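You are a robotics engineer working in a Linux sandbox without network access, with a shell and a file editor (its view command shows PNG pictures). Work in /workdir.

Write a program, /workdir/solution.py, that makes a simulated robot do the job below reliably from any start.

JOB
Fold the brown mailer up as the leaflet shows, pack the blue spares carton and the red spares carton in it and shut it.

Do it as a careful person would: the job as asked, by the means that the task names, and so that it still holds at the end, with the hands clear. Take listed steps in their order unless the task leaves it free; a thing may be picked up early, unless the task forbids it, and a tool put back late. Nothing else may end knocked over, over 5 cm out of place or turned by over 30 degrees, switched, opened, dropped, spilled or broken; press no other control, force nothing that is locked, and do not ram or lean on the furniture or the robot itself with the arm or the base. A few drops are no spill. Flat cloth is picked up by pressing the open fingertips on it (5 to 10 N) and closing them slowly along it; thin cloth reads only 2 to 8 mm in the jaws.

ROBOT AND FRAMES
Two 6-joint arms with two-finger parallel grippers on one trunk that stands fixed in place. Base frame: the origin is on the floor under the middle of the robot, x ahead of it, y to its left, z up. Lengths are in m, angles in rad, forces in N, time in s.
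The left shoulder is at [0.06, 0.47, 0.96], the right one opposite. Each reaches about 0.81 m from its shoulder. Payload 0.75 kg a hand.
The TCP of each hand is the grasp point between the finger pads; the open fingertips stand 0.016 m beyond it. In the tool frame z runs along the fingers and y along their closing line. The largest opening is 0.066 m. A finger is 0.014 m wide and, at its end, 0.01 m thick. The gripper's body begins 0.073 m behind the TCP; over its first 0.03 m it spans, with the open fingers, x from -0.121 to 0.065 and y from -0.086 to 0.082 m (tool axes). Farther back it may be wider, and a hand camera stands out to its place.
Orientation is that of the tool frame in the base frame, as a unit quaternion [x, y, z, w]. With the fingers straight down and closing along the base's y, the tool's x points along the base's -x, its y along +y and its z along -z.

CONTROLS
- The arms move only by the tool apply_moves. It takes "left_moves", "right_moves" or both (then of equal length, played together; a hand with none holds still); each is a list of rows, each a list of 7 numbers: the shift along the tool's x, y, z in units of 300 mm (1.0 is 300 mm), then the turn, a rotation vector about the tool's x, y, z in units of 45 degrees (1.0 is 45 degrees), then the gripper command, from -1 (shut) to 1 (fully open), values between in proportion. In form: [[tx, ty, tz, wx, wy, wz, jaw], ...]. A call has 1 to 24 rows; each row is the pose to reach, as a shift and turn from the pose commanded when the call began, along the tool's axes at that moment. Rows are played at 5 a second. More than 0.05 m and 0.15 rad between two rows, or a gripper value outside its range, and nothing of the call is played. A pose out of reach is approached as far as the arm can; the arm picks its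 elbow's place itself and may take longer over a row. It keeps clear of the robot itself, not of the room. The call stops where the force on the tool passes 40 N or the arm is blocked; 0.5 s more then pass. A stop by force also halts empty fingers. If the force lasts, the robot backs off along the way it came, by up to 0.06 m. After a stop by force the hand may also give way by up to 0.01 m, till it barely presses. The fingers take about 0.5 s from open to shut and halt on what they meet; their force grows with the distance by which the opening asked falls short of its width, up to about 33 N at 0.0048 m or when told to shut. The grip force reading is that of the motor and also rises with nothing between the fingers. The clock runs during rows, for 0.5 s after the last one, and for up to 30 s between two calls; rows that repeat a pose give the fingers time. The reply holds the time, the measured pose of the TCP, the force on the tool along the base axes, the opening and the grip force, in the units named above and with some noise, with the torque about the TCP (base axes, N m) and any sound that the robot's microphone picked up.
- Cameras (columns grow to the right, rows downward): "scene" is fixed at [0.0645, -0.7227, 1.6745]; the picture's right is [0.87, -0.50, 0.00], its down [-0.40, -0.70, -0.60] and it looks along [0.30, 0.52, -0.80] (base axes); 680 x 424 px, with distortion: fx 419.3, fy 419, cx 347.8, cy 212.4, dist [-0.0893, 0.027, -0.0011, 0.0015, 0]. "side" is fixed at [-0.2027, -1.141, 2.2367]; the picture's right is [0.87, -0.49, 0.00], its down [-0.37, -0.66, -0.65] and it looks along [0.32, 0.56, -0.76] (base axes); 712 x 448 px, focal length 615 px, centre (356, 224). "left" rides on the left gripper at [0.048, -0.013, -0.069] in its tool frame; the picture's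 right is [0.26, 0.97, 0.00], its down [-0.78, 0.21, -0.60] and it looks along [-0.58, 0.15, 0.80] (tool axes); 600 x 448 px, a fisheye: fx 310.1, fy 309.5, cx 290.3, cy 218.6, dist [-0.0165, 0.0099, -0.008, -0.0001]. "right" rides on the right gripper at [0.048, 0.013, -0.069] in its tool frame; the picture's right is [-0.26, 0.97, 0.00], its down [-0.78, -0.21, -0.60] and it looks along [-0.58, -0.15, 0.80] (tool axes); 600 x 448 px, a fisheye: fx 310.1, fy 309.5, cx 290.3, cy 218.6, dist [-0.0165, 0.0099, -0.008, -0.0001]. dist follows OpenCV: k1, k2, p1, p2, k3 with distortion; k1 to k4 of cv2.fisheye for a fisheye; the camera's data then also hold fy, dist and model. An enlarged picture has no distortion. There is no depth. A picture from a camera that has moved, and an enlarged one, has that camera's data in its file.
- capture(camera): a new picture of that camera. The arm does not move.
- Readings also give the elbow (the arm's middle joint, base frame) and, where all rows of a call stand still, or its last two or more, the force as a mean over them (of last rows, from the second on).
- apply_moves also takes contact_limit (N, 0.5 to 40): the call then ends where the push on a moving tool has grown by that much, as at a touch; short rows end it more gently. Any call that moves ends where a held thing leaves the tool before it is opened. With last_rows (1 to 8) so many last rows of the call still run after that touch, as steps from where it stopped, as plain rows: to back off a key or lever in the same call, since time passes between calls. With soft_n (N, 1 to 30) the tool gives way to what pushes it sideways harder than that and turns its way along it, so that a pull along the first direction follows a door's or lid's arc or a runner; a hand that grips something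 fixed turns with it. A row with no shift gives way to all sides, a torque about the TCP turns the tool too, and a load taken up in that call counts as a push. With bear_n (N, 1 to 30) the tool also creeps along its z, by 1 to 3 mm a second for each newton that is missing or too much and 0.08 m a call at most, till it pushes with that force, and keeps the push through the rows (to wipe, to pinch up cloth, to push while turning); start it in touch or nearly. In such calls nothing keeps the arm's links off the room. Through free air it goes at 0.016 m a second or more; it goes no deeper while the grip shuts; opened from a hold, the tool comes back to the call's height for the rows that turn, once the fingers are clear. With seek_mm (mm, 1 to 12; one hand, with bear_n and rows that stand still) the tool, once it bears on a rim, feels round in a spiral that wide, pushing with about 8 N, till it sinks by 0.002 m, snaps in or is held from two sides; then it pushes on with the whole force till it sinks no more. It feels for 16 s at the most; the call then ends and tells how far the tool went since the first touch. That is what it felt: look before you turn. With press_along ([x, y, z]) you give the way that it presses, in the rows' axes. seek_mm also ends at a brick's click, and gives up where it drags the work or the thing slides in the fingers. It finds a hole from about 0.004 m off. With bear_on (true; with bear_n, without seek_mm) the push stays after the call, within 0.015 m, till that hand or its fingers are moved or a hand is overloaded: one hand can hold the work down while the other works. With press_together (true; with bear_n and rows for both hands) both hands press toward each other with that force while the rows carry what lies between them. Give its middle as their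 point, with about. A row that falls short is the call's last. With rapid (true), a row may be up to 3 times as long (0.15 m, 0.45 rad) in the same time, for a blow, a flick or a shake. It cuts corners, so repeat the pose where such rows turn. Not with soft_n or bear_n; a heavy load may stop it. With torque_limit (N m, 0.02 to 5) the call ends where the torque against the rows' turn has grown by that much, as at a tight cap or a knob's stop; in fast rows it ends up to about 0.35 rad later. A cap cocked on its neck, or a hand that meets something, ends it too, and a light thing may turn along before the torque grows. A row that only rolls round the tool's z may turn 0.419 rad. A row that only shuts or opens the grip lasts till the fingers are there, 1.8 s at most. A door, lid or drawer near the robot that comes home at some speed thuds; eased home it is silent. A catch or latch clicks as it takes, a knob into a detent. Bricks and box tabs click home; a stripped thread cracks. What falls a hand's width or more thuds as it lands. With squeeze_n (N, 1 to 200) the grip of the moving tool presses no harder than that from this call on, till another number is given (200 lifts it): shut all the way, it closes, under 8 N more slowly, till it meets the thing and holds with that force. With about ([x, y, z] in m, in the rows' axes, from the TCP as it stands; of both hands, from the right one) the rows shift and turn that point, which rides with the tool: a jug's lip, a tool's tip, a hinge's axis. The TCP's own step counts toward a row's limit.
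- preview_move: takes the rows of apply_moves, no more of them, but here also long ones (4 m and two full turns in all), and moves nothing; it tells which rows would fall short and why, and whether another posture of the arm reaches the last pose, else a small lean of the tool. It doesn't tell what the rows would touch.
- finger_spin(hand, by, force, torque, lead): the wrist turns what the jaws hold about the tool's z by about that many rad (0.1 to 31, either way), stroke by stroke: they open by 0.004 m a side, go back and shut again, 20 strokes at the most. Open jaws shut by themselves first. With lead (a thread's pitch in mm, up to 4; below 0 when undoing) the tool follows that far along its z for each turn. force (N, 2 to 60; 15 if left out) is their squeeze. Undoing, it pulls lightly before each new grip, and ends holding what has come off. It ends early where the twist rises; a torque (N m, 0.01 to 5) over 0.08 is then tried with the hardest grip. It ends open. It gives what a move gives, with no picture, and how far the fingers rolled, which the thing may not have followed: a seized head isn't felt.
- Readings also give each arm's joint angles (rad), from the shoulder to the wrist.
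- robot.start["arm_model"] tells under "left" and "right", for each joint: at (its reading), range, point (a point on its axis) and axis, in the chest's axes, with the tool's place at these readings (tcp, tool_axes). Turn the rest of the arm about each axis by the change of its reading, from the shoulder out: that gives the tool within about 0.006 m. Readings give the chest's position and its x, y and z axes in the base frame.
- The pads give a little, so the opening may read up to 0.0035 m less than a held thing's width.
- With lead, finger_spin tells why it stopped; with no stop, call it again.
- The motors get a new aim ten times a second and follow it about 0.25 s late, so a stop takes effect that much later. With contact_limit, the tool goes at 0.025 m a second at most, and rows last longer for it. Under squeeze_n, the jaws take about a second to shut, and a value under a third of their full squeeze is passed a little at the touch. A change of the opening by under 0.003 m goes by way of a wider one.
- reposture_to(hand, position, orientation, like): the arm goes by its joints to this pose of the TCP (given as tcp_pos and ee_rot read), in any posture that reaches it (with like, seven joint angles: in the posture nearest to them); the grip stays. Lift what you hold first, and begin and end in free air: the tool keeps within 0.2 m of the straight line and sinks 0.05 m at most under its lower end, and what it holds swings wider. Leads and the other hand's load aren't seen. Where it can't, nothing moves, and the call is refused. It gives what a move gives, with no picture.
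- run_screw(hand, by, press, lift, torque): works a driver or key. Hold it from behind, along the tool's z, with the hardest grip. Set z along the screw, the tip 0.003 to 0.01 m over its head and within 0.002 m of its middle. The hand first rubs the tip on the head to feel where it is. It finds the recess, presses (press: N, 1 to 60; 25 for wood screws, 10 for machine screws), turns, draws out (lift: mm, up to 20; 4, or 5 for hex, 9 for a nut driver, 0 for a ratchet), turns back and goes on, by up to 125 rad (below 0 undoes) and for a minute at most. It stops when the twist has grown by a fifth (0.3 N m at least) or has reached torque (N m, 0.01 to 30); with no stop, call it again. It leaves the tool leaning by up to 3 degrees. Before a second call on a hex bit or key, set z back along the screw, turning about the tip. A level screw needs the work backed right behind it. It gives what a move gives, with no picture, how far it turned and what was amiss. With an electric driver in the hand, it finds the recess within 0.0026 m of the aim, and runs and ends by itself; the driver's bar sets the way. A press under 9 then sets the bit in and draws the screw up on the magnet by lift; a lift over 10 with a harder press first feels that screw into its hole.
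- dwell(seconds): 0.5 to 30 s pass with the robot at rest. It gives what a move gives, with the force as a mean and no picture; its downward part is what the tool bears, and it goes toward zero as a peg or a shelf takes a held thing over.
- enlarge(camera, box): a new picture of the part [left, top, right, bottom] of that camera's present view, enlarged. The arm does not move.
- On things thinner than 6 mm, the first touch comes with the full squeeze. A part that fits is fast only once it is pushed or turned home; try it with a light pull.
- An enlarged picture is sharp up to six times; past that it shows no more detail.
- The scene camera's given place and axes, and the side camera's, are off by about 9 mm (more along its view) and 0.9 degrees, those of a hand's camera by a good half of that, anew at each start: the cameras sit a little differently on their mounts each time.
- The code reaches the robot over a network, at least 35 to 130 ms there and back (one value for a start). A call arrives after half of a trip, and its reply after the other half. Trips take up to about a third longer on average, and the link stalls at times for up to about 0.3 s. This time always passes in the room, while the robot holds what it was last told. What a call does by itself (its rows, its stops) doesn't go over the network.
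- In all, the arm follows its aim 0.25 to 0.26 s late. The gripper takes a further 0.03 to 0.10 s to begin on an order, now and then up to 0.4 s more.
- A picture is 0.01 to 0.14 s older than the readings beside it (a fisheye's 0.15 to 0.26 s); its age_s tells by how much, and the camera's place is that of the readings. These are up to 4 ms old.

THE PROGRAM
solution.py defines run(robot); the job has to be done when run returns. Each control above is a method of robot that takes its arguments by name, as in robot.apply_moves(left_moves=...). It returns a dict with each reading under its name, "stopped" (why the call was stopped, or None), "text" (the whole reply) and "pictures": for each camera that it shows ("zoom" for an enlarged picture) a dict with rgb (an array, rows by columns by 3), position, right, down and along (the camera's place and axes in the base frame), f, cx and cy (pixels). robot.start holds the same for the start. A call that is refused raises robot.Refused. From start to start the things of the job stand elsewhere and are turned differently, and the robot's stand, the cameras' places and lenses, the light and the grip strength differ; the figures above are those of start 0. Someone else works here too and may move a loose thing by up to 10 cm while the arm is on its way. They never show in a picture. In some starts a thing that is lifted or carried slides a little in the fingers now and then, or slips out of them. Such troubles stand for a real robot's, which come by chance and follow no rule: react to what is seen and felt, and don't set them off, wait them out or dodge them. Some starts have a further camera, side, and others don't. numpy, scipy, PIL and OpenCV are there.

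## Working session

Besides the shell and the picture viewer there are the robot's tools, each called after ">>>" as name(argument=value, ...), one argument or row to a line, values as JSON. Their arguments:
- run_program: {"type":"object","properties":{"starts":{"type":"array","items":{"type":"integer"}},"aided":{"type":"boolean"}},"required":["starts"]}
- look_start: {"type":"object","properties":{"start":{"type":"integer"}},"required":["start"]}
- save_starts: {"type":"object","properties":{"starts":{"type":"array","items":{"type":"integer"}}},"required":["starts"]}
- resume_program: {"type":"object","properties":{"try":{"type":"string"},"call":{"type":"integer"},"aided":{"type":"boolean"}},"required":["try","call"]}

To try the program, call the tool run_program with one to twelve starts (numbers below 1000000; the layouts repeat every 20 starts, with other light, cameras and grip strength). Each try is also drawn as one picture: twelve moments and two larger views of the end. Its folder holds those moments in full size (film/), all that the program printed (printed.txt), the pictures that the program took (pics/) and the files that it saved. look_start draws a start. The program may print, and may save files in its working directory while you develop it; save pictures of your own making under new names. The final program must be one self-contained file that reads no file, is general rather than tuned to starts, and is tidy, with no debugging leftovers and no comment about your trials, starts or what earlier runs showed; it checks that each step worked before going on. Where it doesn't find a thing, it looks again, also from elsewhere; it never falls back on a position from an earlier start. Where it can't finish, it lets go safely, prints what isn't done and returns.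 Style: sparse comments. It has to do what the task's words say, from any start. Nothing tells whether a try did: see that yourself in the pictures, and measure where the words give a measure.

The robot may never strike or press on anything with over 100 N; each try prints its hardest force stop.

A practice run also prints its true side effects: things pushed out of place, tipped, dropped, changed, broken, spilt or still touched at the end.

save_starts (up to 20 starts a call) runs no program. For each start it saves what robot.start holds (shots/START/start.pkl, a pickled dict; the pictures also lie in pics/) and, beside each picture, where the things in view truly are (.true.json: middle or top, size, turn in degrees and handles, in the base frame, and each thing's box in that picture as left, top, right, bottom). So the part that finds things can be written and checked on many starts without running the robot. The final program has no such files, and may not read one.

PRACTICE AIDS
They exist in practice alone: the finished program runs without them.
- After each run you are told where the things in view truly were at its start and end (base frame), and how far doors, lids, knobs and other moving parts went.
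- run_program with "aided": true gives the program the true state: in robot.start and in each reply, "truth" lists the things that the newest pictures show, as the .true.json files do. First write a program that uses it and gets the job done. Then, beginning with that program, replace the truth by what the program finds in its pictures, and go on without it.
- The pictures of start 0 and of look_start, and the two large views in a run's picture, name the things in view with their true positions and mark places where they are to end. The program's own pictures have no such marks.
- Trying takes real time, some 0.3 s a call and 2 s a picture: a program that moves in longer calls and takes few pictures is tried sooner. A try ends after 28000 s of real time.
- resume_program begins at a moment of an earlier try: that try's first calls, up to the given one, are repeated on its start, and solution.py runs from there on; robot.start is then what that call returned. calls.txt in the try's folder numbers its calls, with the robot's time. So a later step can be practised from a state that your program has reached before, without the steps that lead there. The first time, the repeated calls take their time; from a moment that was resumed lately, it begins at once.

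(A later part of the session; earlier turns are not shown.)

```bash
cd /workdir; wc -l src/*.py dev/*.py; cat src/a_base.py src/b_arm.py
```

```text
   87 src/a_base.py
  179 src/b_arm.py
  106 src/c_model.py
  141 src/d_sight.py
  148 src/e_job.py
   57 dev/dry.py
   14 dev/e1.py
   14 dev/e2.py
   15 dev/e3.py
   32 dev/e4.py
   20 dev/geom.py
    8 dev/grip.py
   70 dev/h.py
  107 dev/lib0.py
   45 dev/lib1.py
   48 dev/lib2.py
   11 dev/m.py
   20 dev/mont.py
   15 dev/rect.py
   15 dev/t1.py
   17 dev/t10.py
   14 dev/t2.py
   30 dev/t3.py
   15 dev/t4.py
    9 dev/t5.py
   12 dev/t6.py
   16 dev/t7.py
   11 dev/t8.py
   19 dev/t9.py
   11 dev/x1.py
   13 dev/x2.py
   22 dev/x3.py
 1341 total
"""Fold the mailer as its leaflet shows, pack the two spares cartons and shut it.

Places on the mailer are (u, v, z) in mm: u from the middle of its base toward the lid,
v to the left, z up from the table. Angles of creases are in degrees, 0 when flat.
"""
import cv2
import numpy as np
from scipy.ndimage import map_coordinates
from scipy.optimize import least_squares
from scipy.spatial.transform import Rotation

LEFT, RIGHT = 1, -1
SIDES = (LEFT, RIGHT)
NAME = {LEFT: 'left', RIGHT: 'right'}
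OPEN, SHUT = 1.0, -1.0


class Failed(Exception):
    """A step that could not be done."""


# ---------------------------------------------------------------- geometry

def unit(v):
    v = np.asarray(v, float)
    return v / np.linalg.norm(v, axis=-1, keepdims=True)


def turn(vector):
    return cv2.Rodrigues(np.asarray(vector, float))[0]


def turn_of(R):
    return Rotation.from_matrix(R).as_rotvec()


def pose(R=None, p=(0, 0, 0)):
    T = np.eye(4)
    if R is not None:
        T[:3, :3] = R
    T[:3, 3] = p
    return T


def inverse(T):
    return pose(T[:3, :3].T, -T[:3, :3].T @ T[:3, 3])


def carry(T, points):
    return np.asarray(points, float) @ T[:3, :3].T + T[:3, 3]


def nudge(six):
    return pose(turn(six[3:]), six[:3])


def between(A, B):
    """The shift and turn from pose A to pose B, in A's axes."""
    D = inverse(A) @ B
    return np.r_[D[:3, 3], turn_of(D[:3, :3])]


def flat_pose(x, y, yaw, z):
    return pose(turn([0, 0, yaw]), [x, y, z])


def wrap(angle):
    return (angle + np.pi) % (2 * np.pi) - np.pi


def sind(degrees):
    return np.sin(np.radians(degrees))


def cosd(degrees):
    return np.cos(np.radians(degrees))


def stance(facing, ahead=0.0, left=0.0):
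    """Tool axes for fingers that point down, but `ahead` degrees toward +x and `left` toward +y.

    The hand's camera looks toward the compass angle `facing`; the jaws close across that.
    """
    upright = turn([0, 0, np.radians(facing)]) @ np.diag([-1.0, 1.0, -1.0])
    return turn(np.radians([left, -ahead, 0])) @ upright


# ---------------------------------------------------------------- the arms

JOINTS = [0, 1, 3, 4, 5, 6]
TO_TIP = pose(p=(0, 0, 0.016))
# A joint at rest lies off its command by a sag and by friction, both growing with the weight it bears.
SAG = np.radians([0, 0.149, 0.147, 0.77, 0.3, 0])
FRICTION = np.radians([0.27, 0.12, 0.10, 0.21, 0.12, 0.38])
LOAD_FRICTION = np.radians([0, 0.084, 0.095, 0, 0, 0])


class Arm:
    """One arm: its kinematics, what has been learnt of its errors, and what it was last told."""

    def __init__(self, start, side):
        self.side, self.name = side, NAME[side]
        model = start['arm_model'][self.name]
        chest = np.array(start['chest position'])
        self.at = np.array(model['at'])[JOINTS]
        self.limits = np.array(model['range'])[JOINTS]
        self.points = np.array(model['point'])[JOINTS] + chest
        self.axes = unit(np.array(model['axis'])[JOINTS])
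        axes = Rotation.from_matrix(np.array(model['tool_axes']).T).as_matrix()
        self.tool = pose(axes, np.array(model['tcp']) + chest)
        self.shoulder = self.points[1]
        self.offsets = np.zeros(6)
        self.mount = np.zeros(6)
        self.read(start)
        self.jaw = float(np.clip(self.width / 0.033 - 1, -1, 1))
        self.rebase()

    def chain(self, q):
        """The tool's pose, and a point on each joint's axis with that axis."""
        R, t, points, axes = np.eye(3), np.zeros(3), [], []
        for point, axis, angle in zip(self.points, self.axes, q - self.at):
            points.append(R @ point + t)
            axes.append(R @ axis)
            Q = turn(axis * angle)
            t, R = t + R @ (point - Q @ point), R @ Q
        return pose(R, t) @ self.tool, np.array(points), np.array(axes)

    def forward(self, q):
        return self.chain(q)[0]

    def load(self, q):
        """The torque that the arm's own weight puts on each joint."""
        T, points, axes = self.chain(q)
        masses = [(2, (points[1] + points[2]) / 2, 0.8), (3, (points[2] + points[4]) / 2, 0.85),
                  (6, carry(T, [-0.01, 0, -0.11]), 0.9)]
        return sum(-9.8 * mass * np.cross(axes, middle - points)[:, 2] * (np.arange(6) < count)
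                   for count, middle, mass in masses)

    def solve(self, tip, q):
        """Joint readings near q that put the fingertips at this pose, and how far they miss."""
        goal, q = tip @ inverse(TO_TIP), np.array(q, float)
        for _ in range(60):
            T, points, axes = self.chain(q + self.offsets)
            error = np.r_[goal[:3, 3] - T[:3, 3], 0.3 * turn_of(goal[:3, :3] @ T[:3, :3].T)]
            if np.linalg.norm(error) < 2e-5:
                break
            J = np.hstack([np.cross(axes, T[:3, 3] - points), 0.3 * axes]).T
            step = J.T @ np.linalg.solve(J @ J.T + 1e-5 * np.eye(6), error)
            step *= min(1.0, 0.3 / np.abs(step).max())
            q = np.clip(q + step, self.limits[:, 0] + 0.03, self.limits[:, 1] - 0.03)
        return q, np.linalg.norm(error)

    def read(self, reply):
        key = self.name + '_'
        self.joints = np.array(reply[key + 'joint angles'])[JOINTS]
        self.reading = pose(Rotation.from_quat(reply[key + 'ee_rot']).as_matrix(), reply[key + 'tcp_pos'])
        self.width = reply[key + 'width']
        self.force = np.array(reply[key + 'ft_force'])

    def corrected(self, reading, joints):
        return self.forward(joints + self.offsets) @ inverse(self.forward(joints)) @ reading

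    @property
    def tip(self):
        return self.corrected(self.reading, self.joints) @ TO_TIP

    def rebase(self):
        self.sent, self.aim, self.q = self.reading, self.tip, self.joints
        self.lead, self.trim = np.zeros(6), np.zeros(6)

    def command(self, q):
        """The pose to ask for, so that the soft joints come to rest at q."""
        load = self.load(q)
        friction = FRICTION + LOAD_FRICTION * np.abs(load)
        self.lead = np.clip(self.lead + 4 * (q - self.q) / friction, -1, 1)
        self.trim = self.trim * np.exp(-np.abs(q - self.q) / 0.05)
        self.q = q
        return self.forward(q - SAG * load + friction * self.lead + self.trim)

    def rows(self, way):
        """Cuts a list of (fingertip pose, jaw, step in mm) into rows of (command, jaw)."""
        rows = []
        for goal, jaw, step in way:
            goal = self.aim if goal is None else goal
            self.jaw = self.jaw if jaw is None else jaw
            start, six = self.aim, between(self.aim, goal)
            count = int(np.ceil(max(np.linalg.norm(six[:3]) * 1000 / step, np.linalg.norm(six[3:]) / 0.11, 1) - 1e-6))
            for k in range(1, count + 1):
                self.aim = start @ nudge(six * k / count)
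                q, miss = self.solve(self.aim, self.q)
                if miss > 0.002:
                    self.rebase()
                    raise Failed('a pose is out of reach of the %s arm' % self.name)
                rows.append((self.command(q), self.jaw))
        return rows


class Hands:
    """Moves the two arms by the true places of their fingertips."""

    def __init__(self, robot):
        self.robot = robot
        self.arm = {side: Arm(robot.start, side) for side in SIDES}
        self.clicks = 0

    def take(self, reply):
        self.reply = reply
        for arm in self.arm.values():
            arm.read(reply)

    def play(self, rows, **options):
        """Plays rows for one or both arms; False if the call was cut short."""
        length = max(len(r) for r in rows.values())
        for first in range(0, length, 24):
            moves, last = {}, {}
            for side, path in rows.items():
                arm = self.arm[side]
                part = [path[min(k, len(path) - 1)] for k in range(first, min(length, first + 24))]
                moves[arm.name + '_moves'] = [
                    [*(between(arm.sent, T) / np.repeat([0.3, np.pi / 4], 3)).tolist(), float(jaw)] for T, jaw in part]
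                last[side] = part[-1][0]
            self.take(self.robot.apply_moves(**moves, **options))
            if self.reply['stopped'] or any('out of reach' in key for key in self.reply):
                for side in rows:
                    self.arm[side].rebase()
                return False
            for side in rows:
                self.arm[side].sent = last[side]
        return True

    def move(self, ways, **options):
        return self.play({side: self.arm[side].rows(way) for side, way in ways.items()}, **options)

    def jump(self, side, tip, like=None):
        """Goes through free air by the joints, which also settles what pose the arm was last told."""
        arm = self.arm[side]
        q, miss = arm.solve(tip, arm.q if like is None else like)
        if miss > 0.002:
            raise Failed('a pose is out of reach of the %s arm' % arm.name)
        arm.trim = np.zeros(6)
        T = arm.command(q)
        self.take(self.robot.reposture_to(hand=arm.name, position=T[:3, 3].tolist(),
                                          orientation=Rotation.from_matrix(T[:3, :3]).as_quat().tolist(),
                                          like=np.insert(q, 2, 0).tolist()))
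        arm.sent, arm.aim = T, tip
        if self.reply['stopped']:
            arm.rebase()
            raise Failed('the %s arm was stopped on its way' % arm.name)

    def settle(self, *sides, within=1.0, tries=3):
        """Nudges the joints of hands in free air until their fingertips are within so many mm of their aim."""
        for _ in range(tries):
            rows = {}
            for side in sides:
                arm = self.arm[side]
                if np.linalg.norm((arm.tip - arm.aim)[:3, 3]) * 1000 > within:
                    error = np.clip(arm.q - arm.joints, -0.01, 0.01)
                    off = np.abs(error) > 0.0012
                    arm.trim = arm.trim + error * off * np.where(error * arm.lead > 0, 1.0, 0.3)
                    arm.lead = np.where(off, np.sign(error), arm.lead)
                    rows[side] = [(arm.command(arm.q), arm.jaw)]
            if not rows:
                return
            self.play(rows)
```

```bash
cd /workdir; cat src/c_model.py src/d_sight.py
```

```text
# ---------------------------------------------------------------- the mailer's shape

CARD = 0.003


def mirrored(half):
    return half + [(u, -v) for u, v in half[::-1] if v]


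def cut_panels():
    """Each panel's name, parent, direction from its crease, the crease's place, and outline."""
    ear = [(55, 90), (106.5, 90), (106, 111.5), (91, 137.5), (59.5, 137.5), (55, 133)]
    notch = [(-98.5, 0), (-99.9, 5.2), (-103.7, 9.1), (-109, 10.5)]
    tuck = [(209.4, 78.2), (240, 78.2), (248, 76.7), (255, 72.2), (259.5, 65.7), (261, 57.8)]
    panels = [
        ('base', None, None, 0, mirrored([(-51.5, 93.3), (51.5, 93.3)])),
        ('front', 'base', (-1, 0), 51.5, mirrored(notch + [(-109, 90.5), (-51.5, 90.5)])),
        ('back', 'base', (1, 0), 51.5, mirrored([(51.5, 90.5), (109.6, 90.5)])),
        ('lid', 'back', (1, 0), 109.6, mirrored([(109.6, 83), (209.4, 83)])),
        ('tuck', 'lid', (1, 0), 209.4, mirrored(tuck))]
    for side in SIDES:
        for name, parent, crease, outline in [
                ('front ear', 'front', 90, [(-u, v) for u, v in ear]),
                ('back ear', 'back', 90, ear),
                ('outer', 'base', 93.3, [(-53, 93.3), (53, 93.3), (53, 151.1), (-53, 151.1)]),
                ('top', ('outer', side), 151.1, [(-48.5, 151.1), (48.5, 151.1), (48.2, 158), (-48.2, 158)]),
                ('inner', ('top', side), 158, [(-48.2, 158), (48.2, 158), (45.5, 214), (9.5, 214), (7.5, 217.6),
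                                               (-7.5, 217.6), (-9.5, 214), (-45.5, 214)]),
                ('wing', 'lid', 82, [(113, 82), (202.8, 82), (186, 131.5), (155, 131.5), (137, 120.5),
                                     (123.5, 108), (116, 96.6)])]:
            panels.append(((name, side), parent, (0, side), crease, [(u, v * side) for u, v in outline]))
    return panels


class Pattern:
    """The flat pattern as a map of panels, with points along every panel's edges and inside it."""

    def __init__(self):
        self.panels = cut_panels()
        self.names = [panel[0] for panel in self.panels]
        self.map = np.full((1200, 1200), -1, np.int16)
        for k, panel in enumerate(self.panels):
            cv2.fillPoly(self.map, [np.round(np.array(panel[4]) * 2 + 600).astype(np.int32)], k)
        points, normals, owners = [], [], []
        for k, panel in enumerate(self.panels):
            corners = np.array(panel[4], float)
            sense = np.sign(cv2.contourArea(corners.astype(np.float32), True))
            for a, b in zip(corners, np.roll(corners, -1, 0)):
                length = np.linalg.norm(b - a)
                for s in np.linspace(2, length - 2, int(length / 4) + 1) if length > 7 else []:
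                    points.append([*(a + (b - a) * s / length) / 1000, 0])
                    normals.append(np.array([b[1] - a[1], a[0] - b[0], 0]) * sense / length)
                    owners.append(k)
        self.points, self.normals, self.owners = np.array(points), np.array(normals), np.array(owners)
        self.cut = self.panel_at(self.points + self.normals * 0.0012) < 0

    def panel_at(self, points):
        index = np.clip(np.round(points[..., :2] * 2000 + 600), 0, 1199).astype(int)
        return self.map[index[..., 1], index[..., 0]]

    def fold(self, base, angles):
        """The poses of all panels, for the base's pose on the table and the creases' angles."""
        poses = {None: base @ pose(p=(0, 0, CARD / 2))}
        for name, parent, way, crease, _ in self.panels:
            poses[name] = poses[parent]
            if angles.get(name):
                R = turn(np.array([way[1], -way[0], 0]) * np.radians(angles[name]))
                pivot = np.array([*way, 0]) * crease / 1000
                poses[name] = poses[parent] @ pose(R, pivot - R @ pivot)
        return np.array([poses[name] for name in self.names])

    def first_hit(self, poses, eye, points):
        """For rays from the eye through the points: the panel met first, and at what share of the way."""
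        R, t = poses[:, :3, :3], poses[:, :3, 3]
        origin = np.einsum('kji,kj->ki', R, eye - t)
        rays = (points - eye) @ R
        share = -origin[:, None, 2] / np.where(np.abs(rays[..., 2]) < 1e-9, 1e-9, rays[..., 2])
        own = self.panel_at(origin[:, None] + rays * share[..., None]) == np.arange(len(poses))[:, None]
        share = np.where(own & (share > 0), share, np.inf)
        return np.where(np.isfinite(share.min(0)), share.argmin(0), -1), share.min(0)

    def edge_places(self, poses, index, faces):
        T = poses[self.owners[index]]
        return np.einsum('nij,nj->ni', T[:, :3, :3], self.points[index] + faces[:, None] * [0, 0, CARD / 2]) + T[:, :3, 3]

    def visible_edges(self, poses, eye, focal):
        """The edge points where brown card ends in the picture: index, face seen, place, way out, way along."""
        index = np.arange(len(self.points))
        R = poses[self.owners, :3, :3]
        out, up = np.einsum('nij,nj->ni', R, self.normals), R[:, :, 2]
        ray = eye - self.edge_places(poses, index, np.zeros(len(index)))
        distance = np.linalg.norm(ray, axis=1)
        facing = (ray * up).sum(1) / distance
        faces = np.sign(facing)
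        P = self.edge_places(poses, index, faces)
        cut_seen = self.cut & ((ray * out).sum(1) / distance * CARD * focal / distance > 1.2)
        inside = self.first_hit(poses, eye, P - out * 0.002)[1]
        behind, outside = self.first_hit(poses, eye, P + out * 0.004)
        free = (np.minimum(inside, outside) > 1 - 0.002 / distance) & (np.abs(facing) > 0.15)
        use = free & (cut_seen | (behind < 0))
        return index[use], faces[use], P[use], out[use], np.cross(up, out)[use]


PATTERN = Pattern()


# ---------------------------------------------------------------- pictures

class Sight:
    """A picture with its camera's pose and the colour measures used on it."""

    def __init__(self, picture):
        self.lens = picture
        self.focal = picture['f']
        axes = Rotation.from_matrix(np.column_stack([picture[k] for k in ('right', 'down', 'along')])).as_matrix()
        self.pose = self.given = pose(axes, picture['position'])
        rgb = cv2.GaussianBlur(picture['rgb'].astype(np.float32), (0, 0), 0.7)
        low, high = rgb.min(2), rgb.max(2)
        pale = (high - low < 0.22 * high) & (high > 70) & (high < 250)
        if pale.sum() > 500:
            white = np.median(rgb[pale & (low >= np.median(low[pale]))], 0)
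            rgb *= white.mean() / white
        self.rgb = rgb
        self.light = rgb.mean(2)
        self.brown = rgb[..., 0] - rgb[..., 2]
        dark = ((self.light < 0.36 * np.percentile(self.light, 90)) & (self.brown < 18)).astype(np.uint8)
        self.blocked = cv2.dilate(cv2.morphologyEx(dark, cv2.MORPH_OPEN, np.ones((9, 9))), np.ones((9, 9)))

    def pixels(self, points, camera=None):
        q = carry(inverse(self.pose if camera is None else camera), points)
        lens = self.lens
        depth = np.maximum(q[..., 2], 1e-6)
        x, y = q[..., 0] / depth, q[..., 1] / depth
        if lens.get('model') == 'fisheye':
            r = np.hypot(q[..., 0], q[..., 1]) + 1e-12
            t = np.minimum(np.arctan2(r, q[..., 2]), 1.4)
            bent = t * np.polyval([*lens['dist'][::-1], 1], t * t)
            x, y = q[..., 0] * bent / r, q[..., 1] * bent / r
        elif lens.get('dist') is not None:
            k1, k2, p1, p2, k3 = lens['dist']
            r2 = np.minimum(x * x + y * y, 2.0)
            gain = np.polyval([k3, k2, k1, 1], r2)
            x, y = x * gain + 2 * p1 * x * y + p2 * (r2 + 2 * x * x), y * gain + p1 * (r2 + 2 * y * y) + 2 * p2 * x * y
        return np.stack([lens['f'] * x + lens['cx'], lens.get('fy', lens['f']) * y + lens['cy']], -1)

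    @staticmethod
    def at(image, pixels, beyond=np.nan):
        return map_coordinates(image, [pixels[..., 1], pixels[..., 0]], order=1, cval=beyond, output=np.float32)

    def kinds(self):
        """Masks of what looks like card and what looks like the bare table."""
        red, green, blue = np.moveaxis(self.rgb, 2, 0)
        tint = self.brown / (self.light + 10)
        card = (tint > 0.2) & (tint < 0.85) & (red - green < 0.62 * self.brown) & (red > green)
        table = (self.rgb.max(2) - self.rgb.min(2) < 0.14 * self.light) & (self.light > 0.45 * np.percentile(self.light, 90))
        return card.astype(np.float32), table.astype(np.float32)

    def edges(self, poses, reach, camera=None):
        """Seeks the card's edges within `reach` pixels of where they should be."""
        camera = self.pose if camera is None else camera
        index, faces, P, out, along = PATTERN.visible_edges(poses, camera[:3, 3], self.focal)
        spot = self.pixels(P, camera)
        keep = self.at(self.blocked, spot, 1) < 0.01
        index, faces, P, out, along, spot = (a[keep] for a in (index, faces, P, out, along, spot))
        along = unit(self.pixels(P + along * 0.0005, camera) - spot + 1e-9)
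        normal = along[:, ::-1] * [-1, 1]
        normal *= np.sign((normal * (self.pixels(P + out * 0.0005, camera) - spot)).sum(1))[:, None]
        steps = np.arange(-reach - 1.5, reach + 1.6, 0.5)
        line = spot[:, None] + normal[:, None] * steps[:, None]
        profile = sum(self.at(self.brown, line + along[:, None] * k) for k in (-1, 0, 1)) / 3
        fall = (profile[:, :-6] - profile[:, 6:]) / (np.abs(profile[:, :-6]) + 25)
        slope = profile[:, 1:-5] - profile[:, 5:-1]
        clear = self.at(self.blocked, line[:, 3:-3], 1) < 0.01
        slope, fall = np.nan_to_num(slope) * clear, np.nan_to_num(fall) * clear
        best = np.clip((slope * (1 - 0.4 * (steps[3:-3] / reach) ** 2)).argmax(1), 1, slope.shape[1] - 2)
        n = np.arange(len(best))
        a, b, c = slope[n, best - 1], slope[n, best], slope[n, best + 1]
        shift = steps[best + 3] + 0.5 * np.clip(0.5 * (a - c) / np.minimum(a - 2 * b + c, -1e-6), -1, 1)
        return dict(index=index, faces=faces, found=spot + normal * shift[:, None], normal=normal,
                    shift=shift, clear=fall[n, best] > 0.22)

    def misfit(self, edges, poses, camera=None):
        spots = self.pixels(PATTERN.edge_places(poses, edges['index'], edges['faces']), camera)
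        return ((spots - edges['found']) * edges['normal']).sum(1)[edges['clear']]


def refine(sights, build, spread, reaches):
    """Fits parameters, each 0 +- its spread, to the card's edges; build gives the panels' and cameras' poses."""
    x, spread = np.zeros(len(spread)), np.asarray(spread, float)
    for reach in reaches:
        poses, cameras = build(x * spread)
        edges = [s.edges(poses, reach, c) for s, c in zip(sights, cameras)]

        def misfit(y):
            poses, cameras = build(y * spread)
            return np.concatenate([s.misfit(e, poses, c) for s, e, c in zip(sights, edges, cameras)])

        r = misfit(x)
        J = np.column_stack([(misfit(x + d * 0.01) - r) * 100 for d in np.eye(len(x))])
        step = np.zeros(len(x))
        for scale in np.geomspace(reach / 2, max(0.6, reach / 8), 5):
            weight = 0.5 / (1 + ((r + J @ step) / scale) ** 2) / max(1.0, reach / 6)
            information = J.T @ (J * weight[:, None]) + np.eye(len(x))
            step = -np.linalg.solve(information, J.T @ (weight * r) + x)
        x = x + step
    return x * spread, information / np.outer(spread, spread)


def agreement(sight, poses, camera=None):
    """How many of the edge points that should show lie on an edge, and how many should show."""
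    edges = sight.edges(poses, 3, camera)
    return int((edges['clear'] & (np.abs(edges['shift']) < 1.5)).sum()), len(edges['index'])


def seek_blank(sight, table, yaws):
    """The flat blank's rough (x, y, yaw) as this picture alone has it."""
    cell = 0.004
    xs, ys = np.arange(-0.15, 1.05, cell), np.arange(-0.7, 0.8, cell)
    grid = np.stack([*np.meshgrid(xs, ys), np.full((len(ys), len(xs)), table)], -1)
    card, bare = (sight.at(mask, sight.pixels(grid), 0) for mask in sight.kinds())
    span = np.arange(-75, 76) * cell
    patch = np.stack([*np.meshgrid(span, span), np.zeros((151, 151))], -1)
    best = (-np.inf, None)
    for yaw in yaws:
        inside = (PATTERN.panel_at(patch @ turn([0, 0, yaw])) >= 0).astype(np.float32)
        ring = cv2.dilate(inside, np.ones((11, 11))) - inside
        score = (cv2.matchTemplate(card, 0.5 * inside - 0.3 * ring, cv2.TM_CCORR)
                 + cv2.matchTemplate(bare, ring - inside, cv2.TM_CCORR))
        _, top, _, (i, j) = cv2.minMaxLoc(score)
        if top > best[0]:
            best = (top, np.array([xs[i + 75], ys[j + 75], yaw]))
    return best[1]


def camera_over_blank(sight, place, table):
    """The camera's pose in the flat blank's frame and how sure that is, or None."""
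    base = flat_pose(*place, table)
    poses = PATTERN.fold(base, {})
    six, information = refine([sight], lambda six: (poses, [sight.pose @ nudge(six)]),
                              [0.02] * 3 + [0.08] * 3, (24, 20, 16, 12, 8, 5, 3, 3))
    camera = sight.pose @ nudge(six)
    good, count = agreement(sight, poses, camera)
    if good < 110 or good < 0.55 * count:
        return None
    return inverse(base) @ camera, information
```

```bash
cd /workdir; cat src/e_job.py dev/h.py dev/x2.py dev/mk.sh dev/l.sh dev/m.py
```

```text
# ---------------------------------------------------------------- finding the mailer, and the arms' own errors

MIDDLE = 55
TABLE_GUESS = 0.74


class Bench(Hands):
    """Knows where the mailer is and keeps the arms calibrated against it."""

    def __init__(self, robot):
        super().__init__(robot)
        self.table = TABLE_GUESS
        self.place = None
        self.angles = {}
        self.views = []
        self.places = []

    @property
    def base(self):
        return flat_pose(*self.place, self.table)

    def at(self, u, v, z, R, jaw=None, step=30):
        """A waypoint given on the mailer."""
        return self.base @ pose(R, np.array([u, v, z]) / 1000), jaw, step

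    def where(self, side):
        """The fingertips' (u, v, z)."""
        return (inverse(self.base) @ self.arm[side].tip)[:3, 3] * 1000

    def rise(self, side, mm, jaw=None, step=30):
        """A waypoint straight above the hand's present aim."""
        return pose(p=(0, 0, mm / 1000)) @ self.arm[side].aim, jaw, step

    def capture(self, camera):
        return Sight(self.robot.capture(camera=camera)['pictures'][camera])

    def see(self, side):
        arm = self.arm[side]
        sight = self.capture(arm.name)
        sight.pose = arm.corrected(sight.given, arm.joints) @ nudge(arm.mount)
        return sight

    def stand_by(self, side, middle, height, facing=0, ahead=0, left=0, out=0.16):
        """A reachable pose on the hand's own side of a place on the table, its camera turned that way."""
        arm = self.arm[side]
        spot = np.array([np.clip(middle[0] - 0.08, 0.26, 0.36), middle[1] + side * out])
        away = spot - arm.shoulder[:2]
        spot = arm.shoulder[:2] + unit(away) * np.clip(np.linalg.norm(away), 0.3, 0.53)
        heading = np.degrees(np.arctan2(*(middle - spot)[::-1]))
        R = turn([0, 0, np.radians(heading)]) @ stance(facing, ahead, left * side)
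        return pose(R, [*spot, self.table + height])

    def find_blank(self):
        sights = [Sight(picture) for picture in self.robot.start['pictures'].values()]
        for side in SIDES:
            self.jump(side, self.stand_by(side, np.array([0.42, 0.05]), 0.27, out=0.2))
        for y in (0.05, 0.25, -0.15, None):
            for sight in sorted(sights, key=lambda s: s.lens.get('model') == 'fisheye'):
                place = seek_blank(sight, self.table, np.radians(np.arange(0, 360, 6)))
                if camera_over_blank(sight, place, self.table):
                    self.place = place
                    return
            if y is not None:
                self.move({s: [(self.stand_by(s, np.array([0.42, y]), 0.27, out=0.2), OPEN, 30)] for s in SIDES})
                sights = [self.see(side) for side in SIDES] + [self.capture('scene')]
        raise Failed('the flat mailer was not found')

    def note_view(self, side):
        """Takes a picture of the flat blank for the calibration."""
        arm, sight = self.arm[side], self.see(side)
        for yaws in (self.place[2] + np.radians([-8, -4, 0, 4, 8]), np.radians(np.arange(0, 360, 6))):
            place = seek_blank(sight, self.table, yaws)
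            found = camera_over_blank(sight, place, self.table)
            if found:
                cover = np.linalg.inv(found[1]) * 4 + np.diag([0.0005] * 3 + [0.002] * 3) ** 2
                self.views.append(dict(side=side, joints=arm.joints, given=sight.given, seen=found[0],
                                       weight=np.linalg.inv(np.linalg.cholesky(cover)), epoch=len(self.places) - 1))
                return

    def adjust(self):
        """Fits joint offsets, camera mounts, the table's height and the blank's places to all views."""
        def unpack(x):
            for side, part in zip(SIDES, (x[:12], x[12:24])):
                self.arm[side].offsets, self.arm[side].mount = part[:6], part[6:]
            self.table = TABLE_GUESS + x[24]
            self.places = list(x[25:].reshape(-1, 3))

        def errors():
            for view in self.views:
                arm = self.arm[view['side']]
                camera = arm.corrected(view['given'], view['joints']) @ nudge(arm.mount)
                yield view['weight'] @ between(flat_pose(*self.places[view['epoch']], self.table) @ view['seen'], camera)

        def misfit(x):
            unpack(x)
            robust = [e / (1 + e @ e / 50) ** 0.4 for e in errors()]
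            return np.concatenate(robust + [(x - prior) / spread])

        spread = np.r_[([0.015, 0.015, 0.02, 0.04, 0.04, 0.04] + [0.004] * 3 + [0.007] * 3) * 2, 0.003,
                       [0.3] * (3 * len(self.places))]
        prior = np.r_[np.zeros(25), np.ravel(self.places)]
        start = np.r_[np.ravel([[self.arm[s].offsets, self.arm[s].mount] for s in SIDES]),
                      self.table - TABLE_GUESS, np.ravel(self.places)]
        unpack(least_squares(misfit, start, x_scale=np.minimum(spread, 0.03), max_nfev=25).x)
        self.place = self.places[-1].copy()
        for arm in self.arm.values():
            arm.aim = arm.forward(arm.q + arm.offsets) @ TO_TIP
        return [np.linalg.norm(e) for e in errors()]

    def survey(self, looks):
        """Looks at the flat blank with both hands from several poses; False if the views disagree."""
        self.places.append(self.place.copy())
        first = len(self.views)
        middle = carry(self.base, [MIDDLE / 1000, 0, 0])[:2]
        for look in looks:
            self.move({side: [(self.stand_by(side, middle, *look), OPEN, 30), (None, None, 30)] for side in SIDES})
            for side in SIDES:
                self.note_view(side)
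        errors = self.adjust()
        good = [view for view, e in zip(self.views, errors) if e < 10]
        counts = [sum(view['side'] == side and view['epoch'] == len(self.places) - 1 for view in good) for side in SIDES]
        self.views = good if min(counts) >= 0.7 * len(looks) else self.views[:first]
        return len(self.views) > first

    def calibrate(self):
        looks = [(0.24, 0, -10, 0), (0.16, 45, 0, -15), (0.10, 20, 20, 20), (0.17, -40, 5, 25),
                 (0.11, -25, -22, -5), (0.08, -45, 15, -25), (0.12, 40, -15, 15)]
        for _ in range(3):
            if self.survey(looks):
                return
            sight = self.capture('scene')
            place = seek_blank(sight, self.table, np.radians(np.arange(0, 360, 6)))
            if camera_over_blank(sight, place, self.table):
                self.place = place
        raise Failed('the hand cameras could not be calibrated on the flat mailer')

    def drag(self, path):
        """Slides the flat blank under the left hand's open fingertips through a list of (x, y, yaw)."""
        arm = self.arm[LEFT]
        R = stance(wrap((self.place[2] - path[-1][2]) / 2 - self.place[2]) * 57.3 - 45)
        grip = pose(R, (MIDDLE / 1000 - 0.035, 0.01, -0.001))
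        self.move({LEFT: [(self.base @ pose(p=(0, 0, 0.06)) @ grip, OPEN, 30),
                          (self.base @ pose(p=(0, 0, 0.012)) @ grip, None, 15), (self.base @ grip, None, 3)]})
        self.move({LEFT: [(flat_pose(*place, self.table) @ grip, None, 12) for place in path]})
        self.move({LEFT: [self.rise(LEFT, 15, step=5), self.rise(LEFT, 100)]})
        self.place = np.array(path[-1], float)


# ---- dev harness
import pickle, time as _time
LOG=open('log.txt','a')
def log(*a):
    f=lambda x: np.round(x,1).tolist() if isinstance(x,np.ndarray) else (round(float(x),2) if isinstance(x,(float,np.floating)) else x)
    print(*[f(x) for x in a],file=LOG,flush=True)
SHORT={'front wall':'F','back wall':'B','lid':'Lid','tuck flap':'T','lid tuck':'T','left':'l','right':'r','front ear':'FE','back ear':'BE','outer wall':'O','wall top':'Tp','inner wall':'I','lid wing':'W'}
def short(n):
    n=n.replace('brown mailer ','')
    for k in sorted(SHORT,key=len,reverse=True): n=n.replace(k,SHORT[k])
    return n.replace(' ','')
class Spy:
    def __init__(s,robot): s.r=robot; s.start=robot.start; s.Refused=robot.Refused; s.n=0; s.truth={}; s.pics=[]; s.t=0
    def __getattr__(s,name):
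        def call(**kw):
            s.n+=1; r=getattr(s.r,name)(**kw); s.t=r.get('time',s.t)
            if r.get('truth'): s.truth={short(t['name']):t for t in r['truth']}
            if name in('apply_moves','reposture_to'):
                extra=[l for l in r['text'].split('\n') if not l.startswith(('stops so far','time','left_','right_','chest','left joints','right joints'))]
                if extra: log('   TEXT',s.n,' | '.join(extra)[:300])
            return r
        return call
def tstr(job):
    T=job.robot.truth; m=T.get('brownmailer')
    out=' '.join('%s=%d'%(k,round(t['now'])) for k,t in sorted(T.items()) if 'now' in t and abs(t['now'])>1.5)
    if m and job.place is not None:
        out+='  | box err %.0f %.0f %.1f tilt %s'%(*((np.array(m['centre'][:2])-job.place[:2])*1000),np.degrees(wrap(np.radians(m['yaw']+90)-job.place[2])),m['tilt'])
    return out
def watch(job,name,at=(30,0,50),size=0.5,cam='scene'):
    S=job.cams[cam]; P=carry(job.base,np.array(at)/1000); uv=S.pixels(P); w=size*S.focal/np.linalg.norm(P-S.pose[:3,3])/2
    Hh,W=S.light.shape
    p=job.robot.enlarge(camera=cam,box=[int(b) for b in (max(0,uv[0]-w),max(0,uv[1]-w*.62),min(W,uv[0]+w),min(Hh,uv[1]+w*.62))])['pictures']['zoom']
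    cv2.imwrite(name+'.png',p['rgb'][:,:,::-1]); log('##',name,job.robot.n,tstr(job))
def hand(job,side,name):
    S=job.see(side); cv2.imwrite(name+'.png',S.lens['rgb'][:,:,::-1]); pickle.dump((S.lens,S.pose,job.robot.truth,job.place,job.table),open(name+'.pkl','wb')); log('##',name,job.robot.n,tstr(job)); return S
def st(job,side,tag=''):
    a=job.arm[side]; B=job.base[:3,:3]
    log('  ',tag,a.name[0],'tip',job.where(side),'err',B.T@(a.tip-a.aim)[:3,3]*1000,'F',B.T@a.force,'w',a.width*1000,'q',np.degrees(a.joints).round().astype(int).tolist())
def sa(job,side,tag=''):
    a=job.arm[side]; B=job.base[:3,:3]
    log('  ',tag,a.name[0],job.where(side),'e',B.T@(a.tip-a.aim)[:3,3]*1000,'w',a.width*1000,tstr(job))
def snap(job):
    m=job.robot.truth.get('brownmailer')
    if m: job.place=np.array([*m['centre'][:2],np.radians(m['yaw']+90)])
def save(job,name):
    d={k:v for k,v in job.__dict__.items() if k not in('robot','arm','cams')}
    pickle.dump((d,{s:a.__dict__ for s,a in job.arm.items()},{k:c.lens for k,c in job.cams.items()},job.robot.n),open('ck_'+name+'.pkl','wb')); log('CHECKPOINT',name,'call',job.robot.n,'t',job.robot.t)
def begin(robot,cls):
    job=cls(Spy(robot)); job.cams={k:Sight(p) for k,p in robot.start['pictures'].items()}; return job
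def load(robot,cls,run,name):
    import glob
    d,arms,cams,n=pickle.load(open(glob.glob('/workdir/runs/%s*/ck_%s.pkl'%(run,name))[0],'rb'))
    job=cls.__new__(cls); job.__dict__.update(d); job.robot=Spy(robot); job.robot.n=n; job.arm={}
    for s,a in arms.items(): job.arm[s]=Arm.__new__(Arm); job.arm[s].__dict__.update(a)
    job.cams={k:Sight(p) for k,p in cams.items()}; return job
KEYS={'F':'front','B':'back','Lid':'lid','T':'tuck'}
for _s,_c in((LEFT,'l'),(RIGHT,'r')):
    for _k,_n in dict(FE='front ear',BE='back ear',O='outer',Tp='top',I='inner',W='wing').items(): KEYS[_c+_k]=(_n,_s)
def tang(job):
    for k,t in job.robot.truth.items():
        if k in KEYS: job.angles[KEYS[k]]=t['now']
def loc(job,name,*sides):
    S=[]
    for s in sides:
        S.append(job.see(s)); tang(job); cv2.imwrite(name+NAME[s][0]+'.png',S[-1].lens['rgb'][:,:,::-1])
    pickle.dump(([(x.lens,x.pose) for x in S],dict(job.angles),job.place,job.table,job.robot.truth),open(name+'.pkl','wb'))
    d,_=refine(S,lambda d:(PATTERN.fold(flat_pose(*(job.place+d),job.table),job.angles),[None]*len(S)),[.01,.01,.08],(20,12,8,5,3))
    job.place=job.place+d
    log('##',name,job.robot.n,'moved',d*[1000,1000,57.3],[agreement(x,PATTERN.fold(job.base,job.angles)) for x in S],tstr(job))
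DRY=False
def run(robot):
    j=load(robot,Bench,'019','held')
    Rl=stance(-90,3,-3); watch(j,'a')
    for k,(cut,top) in enumerate(((4,42),(5,66))):
        j.move({LEFT:[j.at(276,45,40,Rl,SHUT),j.at(276,45,8,Rl,step=10),j.at(276,45,-1,Rl,step=2)]}); sa(j,LEFT); z=j.where(LEFT)[2]
        j.move({LEFT:[j.at(263,45,z-.6,Rl,step=2)]}); sa(j,LEFT)
        def A(t,r,step=30): return j.at(51.5+9+r*cosd(t),45,z+r*sind(t),Rl,step=step)
        for t in range(3,top,3 if k==0 else 6):
            j.move({LEFT:[A(t,209.5-cut,4 if t<4 else 11)]}); sa(j,LEFT,t)
        watch(j,'b%d'%k)
        j.move({LEFT:[A(t,205) for t in range(top-6,19,-6)]+[A(18,230,8)]}); sa(j,LEFT)
    j.move({LEFT:[j.at(240,130,150,stance(-90,5,0),OPEN)]}); loc(j,'g',LEFT)
    save(j,'lift')
#!/bin/bash
cd /workdir; cat src/[a-y]_*.py dev/h.py dev/$1.py > solution.py; python3 -c "import ast;ast.parse(open('solution.py').read())"; date
#!/bin/bash
d=$(ls -d /workdir/runs/* | tail -1); echo $d; cat $d/log.txt | cut -c1-${1:-220}; tail -5 $d/printed.txt
import sys,glob,os; sys.path.insert(0,'/workdir/dev')
from mont import *
# usage: m.py run cols scale names...
run=sys.argv[1]
d=sorted(glob.glob('/workdir/runs/*'))[-1] if run=='-' else sorted(glob.glob('/workdir/runs/%s*'%run))[0]
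cols=int(sys.argv[2]); sc=float(sys.argv[3]); ims=[]
for n in sys.argv[4:]:
    for f in sorted(glob.glob(d+'/'+n+'.png')):
        im=cv2.imread(f); im=cv2.resize(im,None,fx=sc,fy=sc,interpolation=cv2.INTER_AREA)
        cv2.putText(im,os.path.basename(f)[:-4],(4,16),0,0.55,(0,0,255),2); ims.append(im)
cv2.imwrite('/workdir/v/m.png',mont(ims,cols)); print(d,len(ims))
```

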